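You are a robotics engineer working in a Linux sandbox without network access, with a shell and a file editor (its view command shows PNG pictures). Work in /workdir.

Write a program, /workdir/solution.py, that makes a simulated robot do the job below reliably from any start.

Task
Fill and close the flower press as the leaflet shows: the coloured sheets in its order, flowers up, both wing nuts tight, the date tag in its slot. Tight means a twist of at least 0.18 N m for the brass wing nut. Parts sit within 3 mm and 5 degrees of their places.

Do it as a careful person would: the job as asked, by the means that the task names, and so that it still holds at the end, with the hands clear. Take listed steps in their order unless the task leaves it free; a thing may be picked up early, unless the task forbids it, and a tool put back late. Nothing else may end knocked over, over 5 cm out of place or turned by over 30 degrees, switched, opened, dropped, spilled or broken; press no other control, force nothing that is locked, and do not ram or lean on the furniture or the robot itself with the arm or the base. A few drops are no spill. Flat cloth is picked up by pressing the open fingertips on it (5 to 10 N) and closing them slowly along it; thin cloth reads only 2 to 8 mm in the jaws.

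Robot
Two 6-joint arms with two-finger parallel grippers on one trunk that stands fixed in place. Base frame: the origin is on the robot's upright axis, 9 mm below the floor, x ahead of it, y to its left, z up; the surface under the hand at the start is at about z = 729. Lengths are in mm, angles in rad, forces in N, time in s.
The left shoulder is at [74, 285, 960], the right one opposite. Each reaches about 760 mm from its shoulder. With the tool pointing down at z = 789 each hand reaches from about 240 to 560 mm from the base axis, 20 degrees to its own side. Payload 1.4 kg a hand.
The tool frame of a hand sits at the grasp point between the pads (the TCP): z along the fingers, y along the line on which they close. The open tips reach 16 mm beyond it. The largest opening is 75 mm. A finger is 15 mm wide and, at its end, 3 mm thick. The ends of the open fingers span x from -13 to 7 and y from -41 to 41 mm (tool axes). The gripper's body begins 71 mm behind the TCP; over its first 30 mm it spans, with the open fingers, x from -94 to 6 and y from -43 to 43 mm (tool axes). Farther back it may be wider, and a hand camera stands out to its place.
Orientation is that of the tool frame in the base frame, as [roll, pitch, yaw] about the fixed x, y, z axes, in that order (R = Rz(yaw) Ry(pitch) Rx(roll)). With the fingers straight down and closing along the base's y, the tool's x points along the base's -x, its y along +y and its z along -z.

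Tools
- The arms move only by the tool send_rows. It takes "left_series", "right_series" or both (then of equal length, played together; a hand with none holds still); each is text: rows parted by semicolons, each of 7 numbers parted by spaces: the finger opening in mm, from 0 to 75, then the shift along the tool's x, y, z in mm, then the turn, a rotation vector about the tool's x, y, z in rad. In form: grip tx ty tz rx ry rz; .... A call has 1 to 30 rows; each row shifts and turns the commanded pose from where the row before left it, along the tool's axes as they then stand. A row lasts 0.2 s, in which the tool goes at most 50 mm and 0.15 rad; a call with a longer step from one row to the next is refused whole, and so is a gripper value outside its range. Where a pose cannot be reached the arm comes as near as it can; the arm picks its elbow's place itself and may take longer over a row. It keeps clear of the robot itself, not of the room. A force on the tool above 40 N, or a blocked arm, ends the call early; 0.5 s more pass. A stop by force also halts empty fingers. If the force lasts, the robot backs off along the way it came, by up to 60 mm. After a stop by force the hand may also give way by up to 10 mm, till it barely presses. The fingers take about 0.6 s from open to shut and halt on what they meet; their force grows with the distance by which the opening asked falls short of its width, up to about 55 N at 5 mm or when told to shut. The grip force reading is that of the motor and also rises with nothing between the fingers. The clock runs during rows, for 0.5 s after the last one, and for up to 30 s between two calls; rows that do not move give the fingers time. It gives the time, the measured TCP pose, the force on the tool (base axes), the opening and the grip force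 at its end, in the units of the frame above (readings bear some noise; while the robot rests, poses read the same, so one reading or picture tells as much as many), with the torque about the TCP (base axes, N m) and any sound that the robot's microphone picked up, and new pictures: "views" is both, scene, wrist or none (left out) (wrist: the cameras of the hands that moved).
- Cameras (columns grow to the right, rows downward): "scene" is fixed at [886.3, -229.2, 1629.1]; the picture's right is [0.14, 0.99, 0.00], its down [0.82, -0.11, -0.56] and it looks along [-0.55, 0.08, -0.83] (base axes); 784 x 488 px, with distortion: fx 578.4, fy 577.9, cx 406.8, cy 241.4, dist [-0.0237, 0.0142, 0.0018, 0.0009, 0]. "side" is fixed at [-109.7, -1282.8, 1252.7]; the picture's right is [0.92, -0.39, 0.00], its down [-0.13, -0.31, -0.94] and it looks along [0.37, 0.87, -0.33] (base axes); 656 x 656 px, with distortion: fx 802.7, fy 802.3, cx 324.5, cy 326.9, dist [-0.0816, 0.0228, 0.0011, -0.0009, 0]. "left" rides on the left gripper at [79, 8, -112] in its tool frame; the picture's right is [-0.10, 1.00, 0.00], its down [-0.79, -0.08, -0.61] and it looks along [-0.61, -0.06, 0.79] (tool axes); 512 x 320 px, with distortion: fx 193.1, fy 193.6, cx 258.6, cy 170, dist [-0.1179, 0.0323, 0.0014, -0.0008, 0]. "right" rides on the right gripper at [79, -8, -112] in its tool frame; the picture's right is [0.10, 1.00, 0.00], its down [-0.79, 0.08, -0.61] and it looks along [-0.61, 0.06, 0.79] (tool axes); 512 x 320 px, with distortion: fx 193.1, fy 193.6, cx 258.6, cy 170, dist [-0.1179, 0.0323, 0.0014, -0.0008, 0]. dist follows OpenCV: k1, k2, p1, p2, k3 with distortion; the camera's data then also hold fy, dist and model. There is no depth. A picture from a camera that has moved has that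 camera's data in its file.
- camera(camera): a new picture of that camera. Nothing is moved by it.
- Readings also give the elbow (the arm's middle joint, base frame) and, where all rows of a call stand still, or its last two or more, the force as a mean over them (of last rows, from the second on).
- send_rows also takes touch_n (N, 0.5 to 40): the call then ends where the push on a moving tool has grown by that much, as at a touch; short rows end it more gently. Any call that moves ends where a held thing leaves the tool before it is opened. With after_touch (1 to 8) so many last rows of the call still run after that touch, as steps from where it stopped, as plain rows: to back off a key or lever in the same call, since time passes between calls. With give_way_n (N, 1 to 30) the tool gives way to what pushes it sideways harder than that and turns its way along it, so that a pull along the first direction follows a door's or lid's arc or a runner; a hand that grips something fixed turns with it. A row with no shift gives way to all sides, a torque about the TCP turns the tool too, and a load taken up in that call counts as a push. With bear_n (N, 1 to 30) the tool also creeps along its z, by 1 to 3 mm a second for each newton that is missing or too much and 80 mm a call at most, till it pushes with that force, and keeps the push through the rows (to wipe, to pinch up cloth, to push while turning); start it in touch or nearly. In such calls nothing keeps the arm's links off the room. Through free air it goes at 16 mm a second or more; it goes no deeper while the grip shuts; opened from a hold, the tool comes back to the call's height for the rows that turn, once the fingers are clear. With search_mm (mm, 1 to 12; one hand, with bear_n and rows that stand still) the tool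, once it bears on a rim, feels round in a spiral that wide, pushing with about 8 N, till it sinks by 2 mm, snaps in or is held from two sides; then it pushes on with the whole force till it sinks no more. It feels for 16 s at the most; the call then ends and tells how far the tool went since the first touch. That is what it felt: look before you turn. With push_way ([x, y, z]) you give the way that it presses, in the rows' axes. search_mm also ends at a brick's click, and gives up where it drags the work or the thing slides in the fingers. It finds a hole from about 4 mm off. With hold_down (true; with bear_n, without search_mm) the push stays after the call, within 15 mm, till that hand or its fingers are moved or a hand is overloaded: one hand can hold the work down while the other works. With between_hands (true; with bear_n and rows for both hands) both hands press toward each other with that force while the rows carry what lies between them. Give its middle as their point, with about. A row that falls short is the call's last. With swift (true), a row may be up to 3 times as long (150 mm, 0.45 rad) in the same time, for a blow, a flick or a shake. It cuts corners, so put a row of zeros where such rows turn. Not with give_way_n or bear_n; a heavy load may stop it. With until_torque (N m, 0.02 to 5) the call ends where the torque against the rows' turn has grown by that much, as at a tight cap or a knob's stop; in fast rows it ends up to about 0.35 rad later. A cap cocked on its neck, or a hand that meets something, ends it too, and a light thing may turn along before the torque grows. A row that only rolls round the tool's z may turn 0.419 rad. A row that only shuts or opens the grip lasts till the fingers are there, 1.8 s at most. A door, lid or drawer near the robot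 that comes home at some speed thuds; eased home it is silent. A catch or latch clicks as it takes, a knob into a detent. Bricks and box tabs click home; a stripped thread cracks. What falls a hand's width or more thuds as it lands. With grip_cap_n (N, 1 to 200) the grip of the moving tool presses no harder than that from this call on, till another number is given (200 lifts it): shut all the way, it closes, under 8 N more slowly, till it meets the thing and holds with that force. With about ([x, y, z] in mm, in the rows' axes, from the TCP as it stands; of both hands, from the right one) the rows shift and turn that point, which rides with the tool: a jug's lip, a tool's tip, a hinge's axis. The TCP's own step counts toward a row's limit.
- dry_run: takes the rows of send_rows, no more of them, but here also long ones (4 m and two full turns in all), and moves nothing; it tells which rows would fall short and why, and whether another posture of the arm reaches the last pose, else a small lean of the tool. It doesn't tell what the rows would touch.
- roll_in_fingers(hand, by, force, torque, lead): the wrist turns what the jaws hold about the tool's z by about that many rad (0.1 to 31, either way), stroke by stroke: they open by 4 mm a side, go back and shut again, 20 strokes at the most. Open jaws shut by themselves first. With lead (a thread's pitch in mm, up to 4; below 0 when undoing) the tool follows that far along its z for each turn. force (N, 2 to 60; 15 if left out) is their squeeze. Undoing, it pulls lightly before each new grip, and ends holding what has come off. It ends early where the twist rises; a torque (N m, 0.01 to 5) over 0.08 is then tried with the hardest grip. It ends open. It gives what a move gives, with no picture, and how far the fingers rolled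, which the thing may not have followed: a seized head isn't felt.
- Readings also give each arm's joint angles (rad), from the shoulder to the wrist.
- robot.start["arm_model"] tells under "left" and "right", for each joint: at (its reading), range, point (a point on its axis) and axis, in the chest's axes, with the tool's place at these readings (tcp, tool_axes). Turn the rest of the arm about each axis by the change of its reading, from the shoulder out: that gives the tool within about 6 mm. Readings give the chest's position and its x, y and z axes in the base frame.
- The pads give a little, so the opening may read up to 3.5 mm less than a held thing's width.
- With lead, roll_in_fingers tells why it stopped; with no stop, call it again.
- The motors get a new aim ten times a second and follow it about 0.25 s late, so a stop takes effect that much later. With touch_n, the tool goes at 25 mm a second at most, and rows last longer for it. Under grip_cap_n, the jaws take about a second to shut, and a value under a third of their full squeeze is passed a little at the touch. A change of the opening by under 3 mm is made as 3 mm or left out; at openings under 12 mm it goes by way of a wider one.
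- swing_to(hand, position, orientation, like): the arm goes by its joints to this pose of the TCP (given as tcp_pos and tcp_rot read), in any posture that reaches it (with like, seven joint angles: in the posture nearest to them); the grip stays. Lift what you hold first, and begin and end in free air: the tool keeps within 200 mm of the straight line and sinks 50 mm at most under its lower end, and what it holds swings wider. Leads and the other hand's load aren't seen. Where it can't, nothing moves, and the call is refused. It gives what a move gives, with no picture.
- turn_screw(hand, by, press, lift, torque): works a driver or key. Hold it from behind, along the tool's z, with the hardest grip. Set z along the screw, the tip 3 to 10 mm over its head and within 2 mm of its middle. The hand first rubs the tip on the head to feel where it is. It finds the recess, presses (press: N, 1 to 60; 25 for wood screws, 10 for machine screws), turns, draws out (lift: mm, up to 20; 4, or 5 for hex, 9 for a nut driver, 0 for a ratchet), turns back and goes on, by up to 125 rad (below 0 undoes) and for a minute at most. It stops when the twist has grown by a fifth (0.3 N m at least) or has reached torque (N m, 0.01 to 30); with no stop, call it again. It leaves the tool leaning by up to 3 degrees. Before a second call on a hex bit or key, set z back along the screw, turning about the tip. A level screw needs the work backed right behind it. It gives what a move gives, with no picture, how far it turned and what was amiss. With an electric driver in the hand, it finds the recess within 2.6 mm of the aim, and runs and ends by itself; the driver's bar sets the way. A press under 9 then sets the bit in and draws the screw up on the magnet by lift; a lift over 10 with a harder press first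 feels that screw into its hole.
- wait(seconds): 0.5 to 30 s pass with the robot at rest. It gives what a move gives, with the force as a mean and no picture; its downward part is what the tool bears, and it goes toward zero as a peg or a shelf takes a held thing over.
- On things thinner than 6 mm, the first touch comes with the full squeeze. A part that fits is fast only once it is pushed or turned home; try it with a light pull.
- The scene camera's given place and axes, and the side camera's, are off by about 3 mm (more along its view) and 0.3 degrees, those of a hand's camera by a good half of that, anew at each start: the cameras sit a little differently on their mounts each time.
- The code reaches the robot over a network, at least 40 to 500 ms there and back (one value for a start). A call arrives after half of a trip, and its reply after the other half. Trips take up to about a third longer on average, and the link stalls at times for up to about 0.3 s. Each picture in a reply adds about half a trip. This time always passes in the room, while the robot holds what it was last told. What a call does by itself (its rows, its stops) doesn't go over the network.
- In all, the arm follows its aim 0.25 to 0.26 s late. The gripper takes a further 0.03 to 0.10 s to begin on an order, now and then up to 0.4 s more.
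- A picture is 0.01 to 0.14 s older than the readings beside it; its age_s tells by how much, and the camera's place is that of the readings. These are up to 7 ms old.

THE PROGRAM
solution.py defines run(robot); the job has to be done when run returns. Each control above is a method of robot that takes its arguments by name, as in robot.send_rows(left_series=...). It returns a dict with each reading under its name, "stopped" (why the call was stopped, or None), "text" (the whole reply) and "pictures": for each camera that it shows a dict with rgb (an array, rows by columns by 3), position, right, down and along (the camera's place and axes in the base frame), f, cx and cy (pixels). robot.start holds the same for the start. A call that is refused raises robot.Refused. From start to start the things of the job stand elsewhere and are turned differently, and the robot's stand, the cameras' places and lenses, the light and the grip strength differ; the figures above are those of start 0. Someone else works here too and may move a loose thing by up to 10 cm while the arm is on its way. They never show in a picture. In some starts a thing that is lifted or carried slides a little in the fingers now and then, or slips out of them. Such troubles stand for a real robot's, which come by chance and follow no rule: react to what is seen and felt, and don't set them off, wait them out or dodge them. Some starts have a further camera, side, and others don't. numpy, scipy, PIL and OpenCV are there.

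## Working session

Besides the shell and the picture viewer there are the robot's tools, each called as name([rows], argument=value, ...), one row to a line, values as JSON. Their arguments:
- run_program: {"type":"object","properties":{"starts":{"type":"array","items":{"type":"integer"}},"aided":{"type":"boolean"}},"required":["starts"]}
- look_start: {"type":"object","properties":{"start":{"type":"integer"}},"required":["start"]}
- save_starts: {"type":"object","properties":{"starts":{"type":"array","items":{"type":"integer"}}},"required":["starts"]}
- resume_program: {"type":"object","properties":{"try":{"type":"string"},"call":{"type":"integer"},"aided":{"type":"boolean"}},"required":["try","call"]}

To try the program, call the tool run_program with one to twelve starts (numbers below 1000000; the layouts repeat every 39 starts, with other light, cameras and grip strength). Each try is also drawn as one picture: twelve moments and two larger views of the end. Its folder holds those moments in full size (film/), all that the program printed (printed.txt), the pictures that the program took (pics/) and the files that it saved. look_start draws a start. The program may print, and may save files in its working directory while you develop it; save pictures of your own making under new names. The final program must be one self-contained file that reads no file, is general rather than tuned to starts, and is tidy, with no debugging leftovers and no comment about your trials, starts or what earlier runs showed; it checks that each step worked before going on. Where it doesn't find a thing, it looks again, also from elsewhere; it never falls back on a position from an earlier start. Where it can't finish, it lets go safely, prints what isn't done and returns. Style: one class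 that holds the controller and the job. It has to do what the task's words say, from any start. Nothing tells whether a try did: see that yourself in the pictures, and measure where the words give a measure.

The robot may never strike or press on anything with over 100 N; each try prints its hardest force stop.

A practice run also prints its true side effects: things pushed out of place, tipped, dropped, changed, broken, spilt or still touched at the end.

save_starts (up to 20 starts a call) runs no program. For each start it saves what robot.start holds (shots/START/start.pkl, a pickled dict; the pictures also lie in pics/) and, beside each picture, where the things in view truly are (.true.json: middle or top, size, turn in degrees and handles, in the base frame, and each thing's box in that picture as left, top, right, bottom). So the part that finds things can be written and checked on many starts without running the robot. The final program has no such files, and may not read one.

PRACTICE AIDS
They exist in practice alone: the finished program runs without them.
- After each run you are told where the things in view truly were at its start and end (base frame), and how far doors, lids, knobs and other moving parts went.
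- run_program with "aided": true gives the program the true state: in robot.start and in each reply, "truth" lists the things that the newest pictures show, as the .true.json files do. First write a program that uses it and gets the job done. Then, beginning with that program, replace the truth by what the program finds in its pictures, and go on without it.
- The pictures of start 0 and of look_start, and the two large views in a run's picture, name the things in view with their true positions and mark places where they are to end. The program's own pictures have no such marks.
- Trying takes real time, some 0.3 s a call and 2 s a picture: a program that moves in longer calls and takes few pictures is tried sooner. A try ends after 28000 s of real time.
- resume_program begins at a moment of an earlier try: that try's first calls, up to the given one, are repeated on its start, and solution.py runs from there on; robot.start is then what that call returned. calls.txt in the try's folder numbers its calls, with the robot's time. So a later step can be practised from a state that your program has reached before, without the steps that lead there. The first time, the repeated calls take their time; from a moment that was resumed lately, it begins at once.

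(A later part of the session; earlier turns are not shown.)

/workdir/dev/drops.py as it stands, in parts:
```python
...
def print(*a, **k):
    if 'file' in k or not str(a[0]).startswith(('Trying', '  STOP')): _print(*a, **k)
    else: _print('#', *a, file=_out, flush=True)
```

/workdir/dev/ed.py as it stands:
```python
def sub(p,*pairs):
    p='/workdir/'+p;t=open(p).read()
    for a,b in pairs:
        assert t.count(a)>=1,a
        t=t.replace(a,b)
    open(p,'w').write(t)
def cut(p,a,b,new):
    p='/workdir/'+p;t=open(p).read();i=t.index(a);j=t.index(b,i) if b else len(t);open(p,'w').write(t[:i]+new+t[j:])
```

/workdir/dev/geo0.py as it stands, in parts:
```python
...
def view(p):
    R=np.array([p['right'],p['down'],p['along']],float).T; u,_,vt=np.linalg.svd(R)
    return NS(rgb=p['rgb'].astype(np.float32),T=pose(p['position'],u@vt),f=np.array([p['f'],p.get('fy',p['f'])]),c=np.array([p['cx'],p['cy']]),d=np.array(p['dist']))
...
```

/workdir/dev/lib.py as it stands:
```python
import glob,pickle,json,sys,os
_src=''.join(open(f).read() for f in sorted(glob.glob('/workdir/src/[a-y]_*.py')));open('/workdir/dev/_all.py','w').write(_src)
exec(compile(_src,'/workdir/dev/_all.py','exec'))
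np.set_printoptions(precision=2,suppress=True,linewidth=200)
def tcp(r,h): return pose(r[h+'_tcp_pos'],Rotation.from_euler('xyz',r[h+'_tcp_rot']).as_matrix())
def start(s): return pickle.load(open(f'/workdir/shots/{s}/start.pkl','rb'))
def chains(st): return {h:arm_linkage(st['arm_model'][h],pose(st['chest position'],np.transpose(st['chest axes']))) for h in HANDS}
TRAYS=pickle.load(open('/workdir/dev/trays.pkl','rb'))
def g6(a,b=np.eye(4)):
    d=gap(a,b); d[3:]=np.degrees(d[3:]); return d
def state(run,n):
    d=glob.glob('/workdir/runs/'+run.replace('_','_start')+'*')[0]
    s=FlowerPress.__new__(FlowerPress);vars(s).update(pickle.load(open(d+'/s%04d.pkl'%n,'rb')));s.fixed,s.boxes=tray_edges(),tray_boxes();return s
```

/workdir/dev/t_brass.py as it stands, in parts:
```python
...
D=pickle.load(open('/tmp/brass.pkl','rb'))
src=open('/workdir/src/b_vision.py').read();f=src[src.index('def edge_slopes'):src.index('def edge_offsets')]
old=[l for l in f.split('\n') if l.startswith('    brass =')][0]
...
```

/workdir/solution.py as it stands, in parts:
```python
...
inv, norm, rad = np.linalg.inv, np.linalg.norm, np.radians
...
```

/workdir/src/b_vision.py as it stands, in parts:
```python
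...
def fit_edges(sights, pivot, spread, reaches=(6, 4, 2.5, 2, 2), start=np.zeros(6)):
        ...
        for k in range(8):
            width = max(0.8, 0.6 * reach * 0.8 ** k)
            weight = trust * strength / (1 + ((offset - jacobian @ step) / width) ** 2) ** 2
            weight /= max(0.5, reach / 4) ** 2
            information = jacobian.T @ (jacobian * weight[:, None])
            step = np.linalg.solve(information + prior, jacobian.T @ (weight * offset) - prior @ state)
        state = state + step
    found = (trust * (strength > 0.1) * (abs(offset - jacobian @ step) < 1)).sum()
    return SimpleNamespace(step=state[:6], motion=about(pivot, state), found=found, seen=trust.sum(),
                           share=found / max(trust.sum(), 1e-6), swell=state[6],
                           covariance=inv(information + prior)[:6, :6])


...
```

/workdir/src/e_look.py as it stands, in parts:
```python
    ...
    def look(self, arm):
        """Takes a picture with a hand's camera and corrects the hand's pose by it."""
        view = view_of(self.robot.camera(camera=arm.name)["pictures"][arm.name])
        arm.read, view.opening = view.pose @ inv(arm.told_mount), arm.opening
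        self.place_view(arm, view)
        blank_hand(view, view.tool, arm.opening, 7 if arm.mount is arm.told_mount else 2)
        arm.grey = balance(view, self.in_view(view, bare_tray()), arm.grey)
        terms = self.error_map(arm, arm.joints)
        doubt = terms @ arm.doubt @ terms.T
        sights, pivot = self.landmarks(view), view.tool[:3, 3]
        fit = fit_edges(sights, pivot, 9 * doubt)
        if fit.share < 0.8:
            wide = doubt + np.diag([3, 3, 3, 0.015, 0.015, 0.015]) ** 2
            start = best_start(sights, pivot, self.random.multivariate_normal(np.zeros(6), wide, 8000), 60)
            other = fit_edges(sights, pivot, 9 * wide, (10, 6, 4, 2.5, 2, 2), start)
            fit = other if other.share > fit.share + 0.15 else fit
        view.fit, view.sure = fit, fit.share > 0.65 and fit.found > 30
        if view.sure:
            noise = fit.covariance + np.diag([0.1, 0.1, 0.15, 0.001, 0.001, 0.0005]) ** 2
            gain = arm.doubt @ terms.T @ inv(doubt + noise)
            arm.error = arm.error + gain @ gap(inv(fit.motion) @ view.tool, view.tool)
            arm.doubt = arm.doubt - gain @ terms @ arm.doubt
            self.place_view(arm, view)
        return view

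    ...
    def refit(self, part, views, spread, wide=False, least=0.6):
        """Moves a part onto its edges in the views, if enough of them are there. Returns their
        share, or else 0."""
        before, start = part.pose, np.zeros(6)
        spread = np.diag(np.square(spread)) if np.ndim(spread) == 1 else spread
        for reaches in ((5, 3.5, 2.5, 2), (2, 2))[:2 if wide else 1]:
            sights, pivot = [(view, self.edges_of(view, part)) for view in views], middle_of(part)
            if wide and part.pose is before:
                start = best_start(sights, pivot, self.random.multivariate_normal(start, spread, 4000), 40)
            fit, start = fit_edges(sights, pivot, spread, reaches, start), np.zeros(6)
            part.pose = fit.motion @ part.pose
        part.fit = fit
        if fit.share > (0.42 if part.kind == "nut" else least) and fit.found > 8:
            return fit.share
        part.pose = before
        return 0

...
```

run_program(starts=[5031,5032,5033,5034,5035,5036,5037,5038])

```text
start 5031: the program ran to its end; ended at 1536 s after 659 calls; force stops 0; side effects: none; picture: runs/039_start5031/film.png
truly, at the start (base frame, mm): corrugated spacer middle [305.0, 81.0, 742.0], turned -94.0 degrees; daisy blotter sheet middle [447.0, -422.0, 741.0], turned -94.0 degrees; corrugated spacer middle [395.0, 74.0, 742.0], turned -94.0 degrees; violet blotter sheet middle [268.0, -408.0, 741.0], turned -94.0 degrees; corrugated spacer middle [485.0, 67.0, 742.0], turned -94.0 degrees; poppy blotter sheet middle [537.0, -428.0, 741.0], turned -94.0 degrees; corrugated spacer middle [574.0, 60.0, 742.0], turned -94.0 degrees; fern blotter sheet middle [357.0, -415.0, 741.0], turned -94.0 degrees; corrugated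 spacer middle [494.0, -179.0, 742.0], turned -94.0 degrees; flower press top middle [575.0, -186.0, 746.0], turned -94.0 degrees; brass washer middle [300.0, -109.0, 740.0], turned -94.0 degrees; brass washer middle [292.0, -219.0, 740.0], turned -94.0 degrees; date tag middle [296.0, -164.0, 755.0], turned -94.0 degrees; brass wing nut middle [338.0, -287.0, 737.0], turned -44.0 degrees; brass wing nut middle [350.0, -165.0, 737.0], turned -20.0 degrees; flower press base middle [409.0, -173.0, 767.0], turned -94.0 degrees
truly, at the end (base frame, mm): corrugated spacer middle [410.0, -172.0, 746.0], turned -95.0 degrees; daisy blotter sheet middle [410.0, -173.0, 749.0], turned -95.0 degrees; corrugated spacer middle [410.0, -172.0, 752.0], turned -95.0 degrees; violet blotter sheet middle [409.0, -173.0, 755.0], turned -95.0 degrees; corrugated spacer middle [410.0, -172.0, 758.0], turned -95.0 degrees; poppy blotter sheet middle [410.0, -173.0, 761.0], turned -95.0 degrees; corrugated spacer middle [410.0, -172.0, 769.0], turned -95.0 degrees; fern blotter sheet middle [410.0, -173.0, 767.0], turned -95.0 degrees; corrugated spacer middle [410.0, -173.0, 764.0], turned -95.0 degrees; flower press top middle [410.0, -172.0, 777.0], turned -95.0 degrees; brass washer middle [416.0, -95.0, 785.0], turned -131.0 degrees; brass washer middle [402.0, -250.0, 785.0], turned -96.0 degrees; date tag middle [409.0, -172.0, 799.0], turned -95.0 degrees; brass wing nut middle [403.0, -250.0, 794.0], turned -74.0 degrees; brass wing nut middle [415.0, -95.0, 794.0], turned -46.0 degrees; badge press lever middle [373.0, 376.0, 1068.0], turned to -0.0 degrees (shut 0.0, open 70.0)
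truly, parts that move: badge press lever turns from 0 (shut) to 70 (open) degrees: -0 at the start, -0 to -0 on the way, -0 at the end
calls 659 real 2519 s, of it robot 2451 s

start 5032: the program ran to its end; ended at 1992 s after 835 calls; force stops 0; side effects: none; picture: runs/039_start5032/film.png
truly, at the start (base frame, mm): corrugated spacer middle [374.0, 250.0, 748.0], turned -89.0 degrees; daisy blotter sheet middle [563.0, -237.0, 747.0], turned -89.0 degrees; corrugated spacer middle [464.0, 251.0, 748.0], turned -89.0 degrees; violet blotter sheet middle [383.0, -240.0, 747.0], turned -89.0 degrees; corrugated spacer middle [554.0, 253.0, 748.0], turned -89.0 degrees; poppy blotter sheet middle [653.0, -236.0, 747.0], turned -89.0 degrees; corrugated spacer middle [644.0, 254.0, 748.0], turned -89.0 degrees; fern blotter sheet middle [473.0, -239.0, 747.0], turned -89.0 degrees; corrugated spacer middle [587.0, 8.0, 748.0], turned -89.0 degrees; flower press top middle [669.0, 10.0, 752.0], turned -89.0 degrees; brass washer middle [388.0, 60.0, 747.0], turned -89.0 degrees; brass washer middle [390.0, -50.0, 747.0], turned -89.0 degrees; date tag middle [389.0, 5.0, 761.0], turned -89.0 degrees; brass wing nut middle [316.0, 13.0, 739.0], turned 3.0 degrees; brass wing nut middle [346.0, -48.0, 744.0], turned -123.0 degrees; flower press base middle [502.0, 7.0, 773.0], turned -89.0 degrees
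truly, at the end (base frame, mm): corrugated spacer middle [501.0, 7.0, 752.0], turned -89.0 degrees; daisy blotter sheet middle [501.0, 7.0, 755.0], turned -89.0 degrees; corrugated spacer middle [501.0, 7.0, 758.0], turned -89.0 degrees; violet blotter sheet middle [501.0, 6.0, 761.0], turned -89.0 degrees; corrugated spacer middle [501.0, 8.0, 764.0], turned -89.0 degrees; poppy blotter sheet middle [501.0, 7.0, 767.0], turned -89.0 degrees; corrugated spacer middle [501.0, 8.0, 776.0], turned 91.0 degrees; fern blotter sheet middle [501.0, 7.0, 773.0], turned -89.0 degrees; corrugated spacer middle [501.0, 7.0, 770.0], turned -89.0 degrees; flower press top middle [501.0, 7.0, 784.0], turned -89.0 degrees; brass washer middle [501.0, 85.0, 791.0], turned -118.0 degrees; brass washer middle [503.0, -71.0, 791.0], turned -59.0 degrees; date tag middle [502.0, 7.0, 806.0], turned -89.0 degrees; brass wing nut middle [501.0, 85.0, 800.0], turned -97.0 degrees; brass wing nut middle [503.0, -71.0, 800.0], turned 167.0 degrees; badge press lever middle [414.0, 550.0, 1075.0], turned to -0.0 degrees (shut 0.0, open 70.0)
truly, parts that move: badge press lever turns from 0 (shut) to 70 (open) degrees: -0 at the start, -0 to -0 on the way, -0 at the end
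calls 835 real 3002 s, of it robot 2925 s

start 5033: the program ran to its end; ended at 2235 s after 960 calls; force stops 0; side effects: none; picture: runs/039_start5033/film.png
truly, at the start (base frame, mm): corrugated spacer middle [387.0, 190.0, 738.0], turned -89.0 degrees; daisy blotter sheet middle [574.0, -297.0, 737.0], turned -89.0 degrees; corrugated spacer middle [477.0, 192.0, 738.0], turned -89.0 degrees; violet blotter sheet middle [394.0, -300.0, 737.0], turned -89.0 degrees; corrugated spacer middle [567.0, 193.0, 738.0], turned -89.0 degrees; poppy blotter sheet middle [664.0, -296.0, 737.0], turned -89.0 degrees; corrugated spacer middle [657.0, 194.0, 738.0], turned -89.0 degrees; fern blotter sheet middle [484.0, -298.0, 737.0], turned -89.0 degrees; corrugated spacer middle [598.0, -52.0, 738.0], turned -89.0 degrees; flower press top middle [680.0, -51.0, 742.0], turned -89.0 degrees; brass washer middle [400.0, 1.0, 736.0], turned -89.0 degrees; brass washer middle [401.0, -109.0, 736.0], turned -89.0 degrees; date tag middle [400.0, -54.0, 751.0], turned -89.0 degrees; brass wing nut middle [437.0, -39.0, 733.0], turned 5.0 degrees; brass wing nut middle [338.0, 19.0, 733.0], turned -11.0 degrees; flower press base middle [513.0, -53.0, 763.0], turned -89.0 degrees
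truly, at the end (base frame, mm): corrugated spacer middle [513.0, -52.0, 742.0], turned -89.0 degrees; daisy blotter sheet middle [513.0, -53.0, 745.0], turned -89.0 degrees; corrugated spacer middle [513.0, -54.0, 748.0], turned -89.0 degrees; violet blotter sheet middle [513.0, -53.0, 750.0], turned -89.0 degrees; corrugated spacer middle [513.0, -53.0, 753.0], turned -89.0 degrees; poppy blotter sheet middle [513.0, -53.0, 756.0], turned -89.0 degrees; corrugated spacer middle [513.0, -53.0, 765.0], turned -89.0 degrees; fern blotter sheet middle [513.0, -53.0, 762.0], turned -89.0 degrees; corrugated spacer middle [513.0, -54.0, 759.0], turned -89.0 degrees; flower press top middle [513.0, -53.0, 773.0], turned -89.0 degrees; brass washer middle [512.0, 25.0, 781.0], turned -142.0 degrees; brass washer middle [514.0, -131.0, 781.0], turned -148.0 degrees; date tag middle [512.0, -54.0, 795.0], turned -89.0 degrees; brass wing nut middle [514.0, -131.0, 790.0], turned -41.0 degrees; brass wing nut middle [512.0, 25.0, 790.0], turned -123.0 degrees; badge press lever middle [428.0, 491.0, 1064.0], turned to -0.0 degrees (shut 0.0, open 70.0)
truly, parts that move: badge press lever turns from 0 (shut) to 70 (open) degrees: -0 at the start, -0 to -0 on the way, -0 at the end; badge press ram slides from 0 (shut) to 52 (open) mm: -0 at the start, -0 to -0 on the way, -0 at the end
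calls 960 real 3340 s, of it robot 3221 s

start 5034: the program ran to its end; ended at 1486 s after 676 calls; force stops 0; side effects: none; picture: runs/039_start5034/film.png
truly, at the start (base frame, mm): corrugated spacer middle [254.0, 209.0, 744.0], turned -85.0 degrees; daisy blotter sheet middle [476.0, -263.0, 743.0], turned -85.0 degrees; corrugated spacer middle [344.0, 217.0, 744.0], turned -85.0 degrees; violet blotter sheet middle [297.0, -279.0, 743.0], turned -85.0 degrees; corrugated spacer middle [433.0, 225.0, 744.0], turned -85.0 degrees; poppy blotter sheet middle [566.0, -255.0, 743.0], turned -85.0 degrees; corrugated spacer middle [523.0, 233.0, 744.0], turned -85.0 degrees; fern blotter sheet middle [386.0, -271.0, 743.0], turned -85.0 degrees; corrugated spacer middle [483.0, -17.0, 744.0], turned -85.0 degrees; flower press top middle [564.0, -10.0, 748.0], turned -85.0 degrees; brass washer middle [281.0, 21.0, 743.0], turned -85.0 degrees; brass washer middle [290.0, -89.0, 743.0], turned -85.0 degrees; date tag middle [285.0, -34.0, 757.0], turned -85.0 degrees; brass wing nut middle [214.0, -81.0, 732.0], turned 49.0 degrees; brass wing nut middle [334.0, -61.0, 740.0], turned 117.0 degrees; flower press base middle [398.0, -24.0, 769.0], turned -85.0 degrees
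truly, at the end (base frame, mm): corrugated spacer middle [398.0, -23.0, 748.0], turned -85.0 degrees; daisy blotter sheet middle [398.0, -24.0, 751.0], turned -85.0 degrees; corrugated spacer middle [398.0, -24.0, 754.0], turned -85.0 degrees; violet blotter sheet middle [399.0, -23.0, 757.0], turned -85.0 degrees; corrugated spacer middle [399.0, -24.0, 760.0], turned -85.0 degrees; poppy blotter sheet middle [399.0, -24.0, 763.0], turned -85.0 degrees; corrugated spacer middle [399.0, -24.0, 772.0], turned -85.0 degrees; fern blotter sheet middle [399.0, -24.0, 769.0], turned -85.0 degrees; corrugated spacer middle [399.0, -24.0, 766.0], turned 95.0 degrees; flower press top middle [399.0, -23.0, 780.0], turned -85.0 degrees; brass washer middle [392.0, 54.0, 787.0], turned -80.0 degrees; brass washer middle [404.0, -102.0, 787.0], turned -86.0 degrees; date tag middle [399.0, -23.0, 802.0], turned -86.0 degrees; brass wing nut middle [405.0, -101.0, 796.0], turned 58.0 degrees; brass wing nut middle [392.0, 54.0, 796.0], turned 113.0 degrees; badge press lever middle [273.0, 512.0, 1071.0], turned to -0.0 degrees (shut 0.0, open 70.0)
truly, parts that move: badge press lever turns from 0 (shut) to 70 (open) degrees: -0 at the start, -0 to -0 on the way, -0 at the end
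calls 676 real 2414 s, of it robot 2343 s

start 5035: the program ran to its end; ended at 2074 s after 963 calls; force stops 0; side effects: none; picture: runs/039_start5035/film.png
truly, at the start (base frame, mm): corrugated spacer middle [405.0, 261.0, 732.0], turned -90.0 degrees; daisy blotter sheet middle [586.0, -229.0, 731.0], turned -90.0 degrees; corrugated spacer middle [495.0, 261.0, 732.0], turned -90.0 degrees; violet blotter sheet middle [406.0, -229.0, 731.0], turned -90.0 degrees; corrugated spacer middle [585.0, 261.0, 732.0], turned -90.0 degrees; poppy blotter sheet middle [676.0, -229.0, 731.0], turned -90.0 degrees; corrugated spacer middle [675.0, 261.0, 732.0], turned -90.0 degrees; fern blotter sheet middle [496.0, -229.0, 731.0], turned -90.0 degrees; corrugated spacer middle [614.0, 16.0, 732.0], turned -90.0 degrees; flower press top middle [696.0, 16.0, 736.0], turned -90.0 degrees; brass washer middle [416.0, 71.0, 730.0], turned -90.0 degrees; brass washer middle [416.0, -39.0, 730.0], turned -90.0 degrees; date tag middle [416.0, 16.0, 745.0], turned -90.0 degrees; brass wing nut middle [469.0, 137.0, 727.0], turned 145.0 degrees; brass wing nut middle [339.0, -123.0, 720.0], turned 0.0 degrees; badge press lever middle [450.0, 561.0, 1058.0], turned to -0.0 degrees (shut 0.0, open 70.0)
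truly, at the end (base frame, mm): corrugated spacer middle [528.0, 16.0, 736.0], turned -90.0 degrees; daisy blotter sheet middle [528.0, 17.0, 739.0], turned -90.0 degrees; corrugated spacer middle [528.0, 15.0, 742.0], turned -90.0 degrees; violet blotter sheet middle [529.0, 16.0, 745.0], turned -90.0 degrees; corrugated spacer middle [529.0, 16.0, 748.0], turned -90.0 degrees; poppy blotter sheet middle [529.0, 17.0, 751.0], turned -90.0 degrees; corrugated spacer middle [528.0, 17.0, 759.0], turned -90.0 degrees; fern blotter sheet middle [529.0, 16.0, 757.0], turned -90.0 degrees; corrugated spacer middle [528.0, 17.0, 754.0], turned -90.0 degrees; flower press top middle [528.0, 17.0, 767.0], turned -90.0 degrees; brass washer middle [528.0, 94.0, 775.0], turned -124.0 degrees; brass washer middle [529.0, -62.0, 775.0], turned 120.0 degrees; date tag middle [528.0, 16.0, 789.0], turned -90.0 degrees; brass wing nut middle [529.0, 94.0, 784.0], turned 131.0 degrees; brass wing nut middle [528.0, -62.0, 784.0], turned 142.0 degrees; badge press lever middle [450.0, 561.0, 1058.0], turned to -0.0 degrees (shut 0.0, open 70.0)
truly, parts that move: badge press lever turns from 0 (shut) to 70 (open) degrees: -0 at the start, -0 to -0 on the way, -0 at the end; badge press ram slides from 0 (shut) to 52 (open) mm: -0 at the start, -0 to -0 on the way, -0 at the end
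calls 963 real 3394 s, of it robot 3315 s

start 5036: the program ran to its end; ended at 1558 s after 751 calls; force stops 0; side effects: none; picture: runs/039_start5036/film.png
truly, at the start (base frame, mm): corrugated spacer middle [403.0, 107.0, 747.0], turned -96.0 degrees; daisy blotter sheet middle [534.0, -399.0, 746.0], turned -96.0 degrees; corrugated spacer middle [493.0, 98.0, 747.0], turned -96.0 degrees; violet blotter sheet middle [355.0, -381.0, 746.0], turned -96.0 degrees; corrugated spacer middle [583.0, 89.0, 747.0], turned -96.0 degrees; poppy blotter sheet middle [623.0, -407.0, 746.0], turned -96.0 degrees; corrugated spacer middle [672.0, 80.0, 747.0], turned -96.0 degrees; fern blotter sheet middle [444.0, -390.0, 746.0], turned -96.0 degrees; corrugated spacer middle [586.0, -158.0, 747.0], turned -96.0 degrees; flower press top middle [668.0, -166.0, 751.0], turned -96.0 degrees; brass washer middle [395.0, -83.0, 746.0], turned -96.0 degrees; brass washer middle [384.0, -193.0, 746.0], turned -96.0 degrees; date tag middle [389.0, -138.0, 760.0], turned -96.0 degrees; brass wing nut middle [423.0, -167.0, 743.0], turned 87.0 degrees; brass wing nut middle [341.0, -177.0, 743.0], turned -167.0 degrees; flower press base middle [501.0, -149.0, 772.0], turned -96.0 degrees
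truly, at the end (base frame, mm): corrugated spacer middle [500.0, -150.0, 751.0], turned -95.0 degrees; daisy blotter sheet middle [502.0, -149.0, 754.0], turned -96.0 degrees; corrugated spacer middle [501.0, -149.0, 757.0], turned -96.0 degrees; violet blotter sheet middle [501.0, -149.0, 760.0], turned -96.0 degrees; corrugated spacer middle [500.0, -150.0, 763.0], turned -96.0 degrees; poppy blotter sheet middle [501.0, -149.0, 766.0], turned -96.0 degrees; corrugated spacer middle [501.0, -150.0, 775.0], turned -95.0 degrees; fern blotter sheet middle [501.0, -149.0, 772.0], turned -96.0 degrees; corrugated spacer middle [501.0, -149.0, 769.0], turned -95.0 degrees; flower press top middle [500.0, -149.0, 783.0], turned -96.0 degrees; brass washer middle [508.0, -72.0, 790.0], turned -13.0 degrees; brass washer middle [493.0, -227.0, 790.0], turned -96.0 degrees; date tag middle [500.0, -150.0, 805.0], turned -96.0 degrees; brass wing nut middle [509.0, -71.0, 799.0], turned 38.0 degrees; brass wing nut middle [493.0, -227.0, 799.0], turned 136.0 degrees; badge press lever middle [478.0, 401.0, 1074.0], turned to -0.0 degrees (shut 0.0, open 70.0)
truly, parts that move: badge press lever turns from 0 (shut) to 70 (open) degrees: -0 at the start, -0 to -0 on the way, -0 at the end; badge press ram slides from 0 (shut) to 52 (open) mm: -0 at the start, -0 to -0 on the way, -0 at the end
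calls 751 real 2564 s, of it robot 2493 s

start 5037: the program ran to its end; ended at 1387 s after 679 calls; force stops 0; side effects: none; picture: runs/039_start5037/film.png
truly, at the start (base frame, mm): corrugated spacer middle [260.0, 209.0, 744.0], turned -84.0 degrees; daisy blotter sheet middle [487.0, -261.0, 743.0], turned -84.0 degrees; corrugated spacer middle [350.0, 218.0, 744.0], turned -84.0 degrees; violet blotter sheet middle [308.0, -278.0, 743.0], turned -84.0 degrees; corrugated spacer middle [439.0, 227.0, 744.0], turned -84.0 degrees; poppy blotter sheet middle [577.0, -252.0, 743.0], turned -84.0 degrees; corrugated spacer middle [529.0, 236.0, 744.0], turned -84.0 degrees; fern blotter sheet middle [398.0, -269.0, 743.0], turned -84.0 degrees; corrugated spacer middle [491.0, -14.0, 744.0], turned -84.0 degrees; flower press top middle [573.0, -6.0, 748.0], turned -84.0 degrees; brass washer middle [289.0, 21.0, 743.0], turned -84.0 degrees; brass washer middle [299.0, -88.0, 743.0], turned -84.0 degrees; date tag middle [294.0, -34.0, 757.0], turned -84.0 degrees; brass wing nut middle [189.0, 123.0, 731.0], turned -178.0 degrees; brass wing nut middle [225.0, 39.0, 740.0], turned -42.0 degrees; flower press base middle [407.0, -22.0, 769.0], turned -84.0 degrees
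truly, at the end (base frame, mm): corrugated spacer middle [406.0, -23.0, 748.0], turned -84.0 degrees; daisy blotter sheet middle [406.0, -23.0, 751.0], turned -84.0 degrees; corrugated spacer middle [406.0, -23.0, 754.0], turned -84.0 degrees; violet blotter sheet middle [406.0, -23.0, 757.0], turned -84.0 degrees; corrugated spacer middle [405.0, -23.0, 760.0], turned -84.0 degrees; poppy blotter sheet middle [406.0, -23.0, 763.0], turned -84.0 degrees; corrugated spacer middle [407.0, -23.0, 772.0], turned -84.0 degrees; fern blotter sheet middle [406.0, -23.0, 769.0], turned -84.0 degrees; corrugated spacer middle [406.0, -23.0, 766.0], turned 96.0 degrees; flower press top middle [406.0, -22.0, 780.0], turned -85.0 degrees; brass washer middle [398.0, 55.0, 787.0], turned -92.0 degrees; brass washer middle [414.0, -100.0, 787.0], turned -84.0 degrees; date tag middle [406.0, -22.0, 802.0], turned -85.0 degrees; brass wing nut middle [399.0, 55.0, 796.0], turned -156.0 degrees; brass wing nut middle [414.0, -100.0, 796.0], turned -68.0 degrees; badge press lever middle [275.0, 512.0, 1071.0], turned to -0.0 degrees (shut 0.0, open 70.0)
truly, parts that move: badge press lever turns from 0 (shut) to 70 (open) degrees: -0 at the start, -0 to -0 on the way, -0 at the end
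calls 679 real 2302 s, of it robot 2236 s

start 5038: the program ran to its end; ended at 1518 s after 673 calls; force stops 0; side effects: none; picture: runs/039_start5038/film.png
truly, at the start (base frame, mm): corrugated spacer middle [288.0, 141.0, 740.0], turned -85.0 degrees; daisy blotter sheet middle [506.0, -333.0, 739.0], turned -85.0 degrees; corrugated spacer middle [377.0, 148.0, 740.0], turned -85.0 degrees; violet blotter sheet middle [327.0, -348.0, 739.0], turned -85.0 degrees; corrugated spacer middle [467.0, 155.0, 740.0], turned -85.0 degrees; poppy blotter sheet middle [596.0, -326.0, 739.0], turned -85.0 degrees; corrugated spacer middle [557.0, 162.0, 740.0], turned -85.0 degrees; fern blotter sheet middle [416.0, -340.0, 739.0], turned -85.0 degrees; corrugated spacer middle [514.0, -87.0, 740.0], turned -85.0 degrees; flower press top middle [596.0, -80.0, 744.0], turned -85.0 degrees; brass washer middle [313.0, -48.0, 739.0], turned -85.0 degrees; brass washer middle [321.0, -157.0, 739.0], turned -85.0 degrees; date tag middle [317.0, -103.0, 753.0], turned -85.0 degrees; brass wing nut middle [261.0, -181.0, 736.0], turned -175.0 degrees; brass wing nut middle [364.0, -40.0, 736.0], turned -7.0 degrees; flower press base middle [430.0, -94.0, 765.0], turned -85.0 degrees
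truly, at the end (base frame, mm): corrugated spacer middle [429.0, -94.0, 744.0], turned -85.0 degrees; daisy blotter sheet middle [430.0, -94.0, 747.0], turned -85.0 degrees; corrugated spacer middle [429.0, -94.0, 750.0], turned -85.0 degrees; violet blotter sheet middle [430.0, -94.0, 753.0], turned -85.0 degrees; corrugated spacer middle [430.0, -94.0, 756.0], turned -86.0 degrees; poppy blotter sheet middle [430.0, -94.0, 759.0], turned -85.0 degrees; corrugated spacer middle [430.0, -94.0, 768.0], turned -85.0 degrees; fern blotter sheet middle [430.0, -94.0, 765.0], turned -85.0 degrees; corrugated spacer middle [430.0, -94.0, 762.0], turned 95.0 degrees; flower press top middle [429.0, -95.0, 776.0], turned -85.0 degrees; brass washer middle [423.0, -17.0, 783.0], turned -145.0 degrees; brass washer middle [435.0, -172.0, 783.0], turned -56.0 degrees; date tag middle [429.0, -94.0, 798.0], turned -86.0 degrees; brass wing nut middle [436.0, -172.0, 792.0], turned 174.0 degrees; brass wing nut middle [423.0, -16.0, 792.0], turned -6.0 degrees; badge press lever middle [309.0, 443.0, 1067.0], turned to -0.0 degrees (shut 0.0, open 70.0)
truly, parts that move: badge press lever turns from 0 (shut) to 70 (open) degrees: -0 at the start, -0 to -0 on the way, -0 at the end
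calls 673 real 2493 s, of it robot 2431 s
```

```bash
cd /workdir; cmp solution.py dev/sol_038.py && echo same; ls runs | tail -3; for d in runs/039_*; do grep "!! adv\|!! stro" $d/dbg.txt | cut -c1-110 | sed "s/^/${d: -4} /"; done; cat dev/drops.py dev/rec.py
```

```text
same
039_start5036
039_start5037
039_start5038
5032 439 t978 !! advance the left arm didn't finish a move (stopped in row 3 (left hand): the held thing left the t
5032 449 t1008 !! advance the nut isn't where it was
5032 456 t1031 !! advance the nut isn't where it was
5032 472 t1077 !! advance the fingers didn't close on the nut as they should
5033 226 t499 !! advance the right arm didn't finish a move (stopped in row 8 (right hand): the held thing left the
5033 373 t850 !! advance the spacer doesn't go in
5036 323 t617 !! advance the washer doesn't go in

_START = int(os.getcwd().split('start')[-1].split('/')[0]) if 'start' in os.getcwd() else 0
if 1000 <= _START < 5000:
    _rng, _go, _step = np.random.default_rng(_START), FlowerPress.go, FlowerPress.do_step
    def _dropping(s, arm, aims, grip=None, **options):
        if s.robot.n > getattr(s, 'limit', 1e9): s.limit = 1e9; raise LookupError('budget')
        if arm.held and len(aims) > 15 and not getattr(arm.held, 'dropped', 0):
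            arm.held.dropped = 1; p = arm.held
            _go(s, arm, aims[:_rng.integers(4, len(aims) - 7)])
            _P(s, 'DROP', p.name, _f(g6(s.where(arm) @ arm.hold)))
            s.part_with(arm); s.send(arm, [arm.aim] * 2, min(arm.opening + 14, 75)); s.send(arm, [arm.aim] * 2, 0)
            raise RuntimeError('drop')
        return _go(s, arm, aims, grip, **options)
    def _each(s, name, y):
        s.limit = s.robot.n + 150
        try: _step(s, name, y)
        except LookupError as e:
            s.limit = 1e9; print('FAILED', name, s.robot.n, e); _P(s, 'FAILED', name, e); s.let_go()
            for p in s.parts:
                if p.name == name and getattr(p, 'dropped', 0) and p.state != 'placed': p.name, p.state = 'junk', 'loose'
    _recover = FlowerPress.recover
    FlowerPress.go, FlowerPress.do_step, FlowerPress.tighten = _dropping, _each, lambda s, n: None
    FlowerPress.recover = lambda s, p, t: _recover(s, p, t) if str(t) != 'drop' else setattr(p, 'mishaps', p.mishaps + 1)
_print = print
def print(*a, **k):
    if 'file' in k or not str(a[0]).startswith(('Trying', '  STOP')): _print(*a, **k)
    else: _print('#', *a, file=_out, flush=True)


# ---- development only
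import pickle, time, traceback
np.set_printoptions(precision=2, suppress=True, linewidth=200)
def g6(a, b=np.eye(4)):
    d = gap(a, b); d[3:] = np.degrees(d[3:]); return d
def _strip(r):
    r = dict(r); r['pictures'] = {k: {a: b for a, b in p.items() if a != 'rgb'} for k, p in r.get('pictures', {}).items()}; return r
class Rec:
    def __init__(s, robot):
        s.r = robot; s.start = robot.start; s.Refused = robot.Refused; s.log = [('start', {}, _strip(robot.start))]; s.n = 0; s.spent = 0
    def __getattr__(s, name):
        def call(**kw):
            s.n += 1; t = time.time()
            try: r = getattr(s.r, name)(**kw)
            except s.Refused as e:
                s.log.append((name, kw, str(e))); raise
            s.spent += time.time() - t
            s.log.append((name, kw, _strip(r)))
            if r.get('stopped'): print('  STOP', s.n, r['stopped'])
            return r
        return call
_run = run
def run(robot):
    r = Rec(robot); t = time.time()
    try: globals().get('experiment', _run)(r)
    except Exception: print(traceback.format_exc()[-700:])
    finally:
        pickle.dump(r.log, open('log.pkl', 'wb')); print('calls', r.n, 'real %.0f s, of it robot %.0f s' % (time.time() - t, r.spent))
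```

```bash
cd /workdir/dev; cat > /tmp/e.py <<'E'
from ed import *
sub('src/e_look.py',('view.fit, view.sure = fit, fit.share > 0.65 and fit.found > 30','view.sure = fit.share > 0.65 and fit.found > 30'),('        part.fit = fit\n',''))
sub('src/b_vision.py',('''found=found, seen=trust.sum(),
                           share=found / max(trust.sum(), 1e-6), swell=state[6],
                           covariance=inv(information + prior)[:6, :6])''','''found=found,
                           share=found / max(trust.sum(), 1e-6), covariance=inv(information + prior)[:6, :6])'''))
E
PYTHONPATH=. python3 /tmp/e.py
cat > build.sh <<'E'
#!/bin/bash
cd /workdir
if [ "$1" = final ]; then cat src/[a-z]_*.py > solution.py; else cat src/[a-z]_*.py dev/rec.py "$@" | sed 's/^        view.sure = fit/        view.fit = fit; view.sure = fit/; s/^            part.pose = fit.motion @ part.pose/&; part.fit = fit/' > solution.py; fi
python3 -m py_compile solution.py && wc -l solution.py
E
sed -i "s|^_src=''.join(open(f).read() for f in sorted(glob.glob('/workdir/src/\[a-y\]_\*.py')))|&.replace('part.pose = fit.motion @ part.pose','part.pose = fit.motion @ part.pose; part.fit = fit')|" lib.py; head -2 lib.py | cut -c1-220
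./build.sh dev/hook.py dev/drops.py; grep -c "\.fit = fit" ../solution.py; ./build.sh final; cd ..; python3 -m pyflakes solution.py 2>&1 | head; awk '{n=length($0); if(n>120)c++; if(n>m)m=n} END{print c" lines over 120, longest "m}' solution.py
python3 - <<'E'
import ast,re,collections
t=open('/workdir/solution.py').read();T=ast.parse(t);W=collections.Counter(re.findall(r'\w+',t))
N=[n.name for n in ast.walk(T) if isinstance(n,ast.FunctionDef)]+[x.id for n in T.body if isinstance(n,ast.Assign) for g in n.targets for x in ast.walk(g) if isinstance(x,ast.Name)]+[a.asname or a.name for n in T.body if isinstance(n,(ast.Import,ast.ImportFrom)) for a in n.names]
print('unused',[n for n in N if W[n]<2])
for f in ast.walk(T):
    if isinstance(f,ast.FunctionDef):
        S={x.id for x in ast.walk(f) if isinstance(x,ast.Name) and isinstance(x.ctx,ast.Store)}|{a.arg for a in f.args.args};L={x.id for x in ast.walk(f) if isinstance(x,ast.Name) and isinstance(x.ctx,ast.Load)}
        if S-L-{'_'}: print(f.name,S-L-{'_'})
E
grep -n "open(\|print(\|pickle\|imwrite\|truth" solution.py; awk 'length($0)>120{print FILENAME":"FNR": "$0}' src/*.py | sed 's/  */ /g' | cut -c5-70
```

```text
import glob,pickle,json,sys,os
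_src=''.join(open(f).read() for f in sorted(glob.glob('/workdir/src/[a-y]_*.py'))).replace('part.pose = fit.motion @ part.pose','part.pose = fit.motion @ part.pose; part.fit = fit');open('/workdir/dev/_all.py','w').write
1940 solution.py
2
1836 solution.py
python3.13: No module named pyflakes
26 lines over 120, longest 133
unused ['__init__']
calibrate {'self'}
supposing {'self'}
1625:        print(f"Trying again: {trouble}.")
1827:            print(f"Stopped: {trouble}. Not done: {', '.join(self.todo)}.")
b_vision.py:110: zoomed = SimpleNamespace(pose=view.pose, lens=vie
c_kit.py:82: boxes = [((TABLE_NEAR, -900, -60), (900, 900, TABLE))
c_kit.py:221: return np.maximum(brass, cv2.morphologyEx(brass, cv2
d_ctrl.py:133: room[near] = np.minimum(room[near], box_distance(ca
d_ctrl.py:146: level = SAFE_Z + 30 * any(part.state == "held" or p
d_ctrl.py:273: if abs(before - opening) < 2 or (not opening and se
e_look.py:122: elif not self.follow(part, view, spread(0.12, 0.2, 
e_look.py:156: for area, centre, core in list(zip(stats[:, cv2.CC_
e_look.py:160: size = area * (norm(ray[-10] - view.pose[:3, 3]) / 
e_look.py:179: chosen += islice((tool for _, tool in options if to
e_look.py:191: turns = [turn for turn in Rotation.random(1200, ran
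f_plan.py:21: holds += [(1, (0, 0, 4.5), x_axis, 11.5, (3.5, 2, 0.
f_plan.py:32: for pitch, (cost, lean), k in product((0, 12, -12, 2
f_plan.py:33: yield (cost + (pitch / 20) ** 2 + 4 * lean ** 2 + 1.
f_plan.py:69: if not all(self.clear(raised(tool, 2 * plan.flush), 
f_plan.py:84: turns = [flat(0, 0, 0, yaw) for yaw in ((0, np.pi) i
f_plan.py:117: spots = [spot for spot in np.array(list(spots), flo
f_plan.py:118: return sorted(spots, key=lambda spot: abs(norm((spo
f_plan.py:170: if self.room(carry(level, ahead + (way * part.high[
f_plan.py:201: if all(self.can_work(arm, t, 0) and self.clear(rais
f_plan.py:202: return SimpleNamespace(arm=arm, part=part, grasp=in
g_job.py:10: there = hidden or self.follow(part, view, np.multiply
g_job.py:88: if askew or self.margin(arm, raised(tool, 4), arm.ope
g_job.py:167: self.shift(arm, (0, 0, min(0, 3 - self.room(carry(se
g_job.py:224: if nut.pose[2, 3] < lowest + 1 or self.is_seated([se
g_job.py:239: tools += [nudge(tools[0], k * (self.shoulder(arm) - 
```

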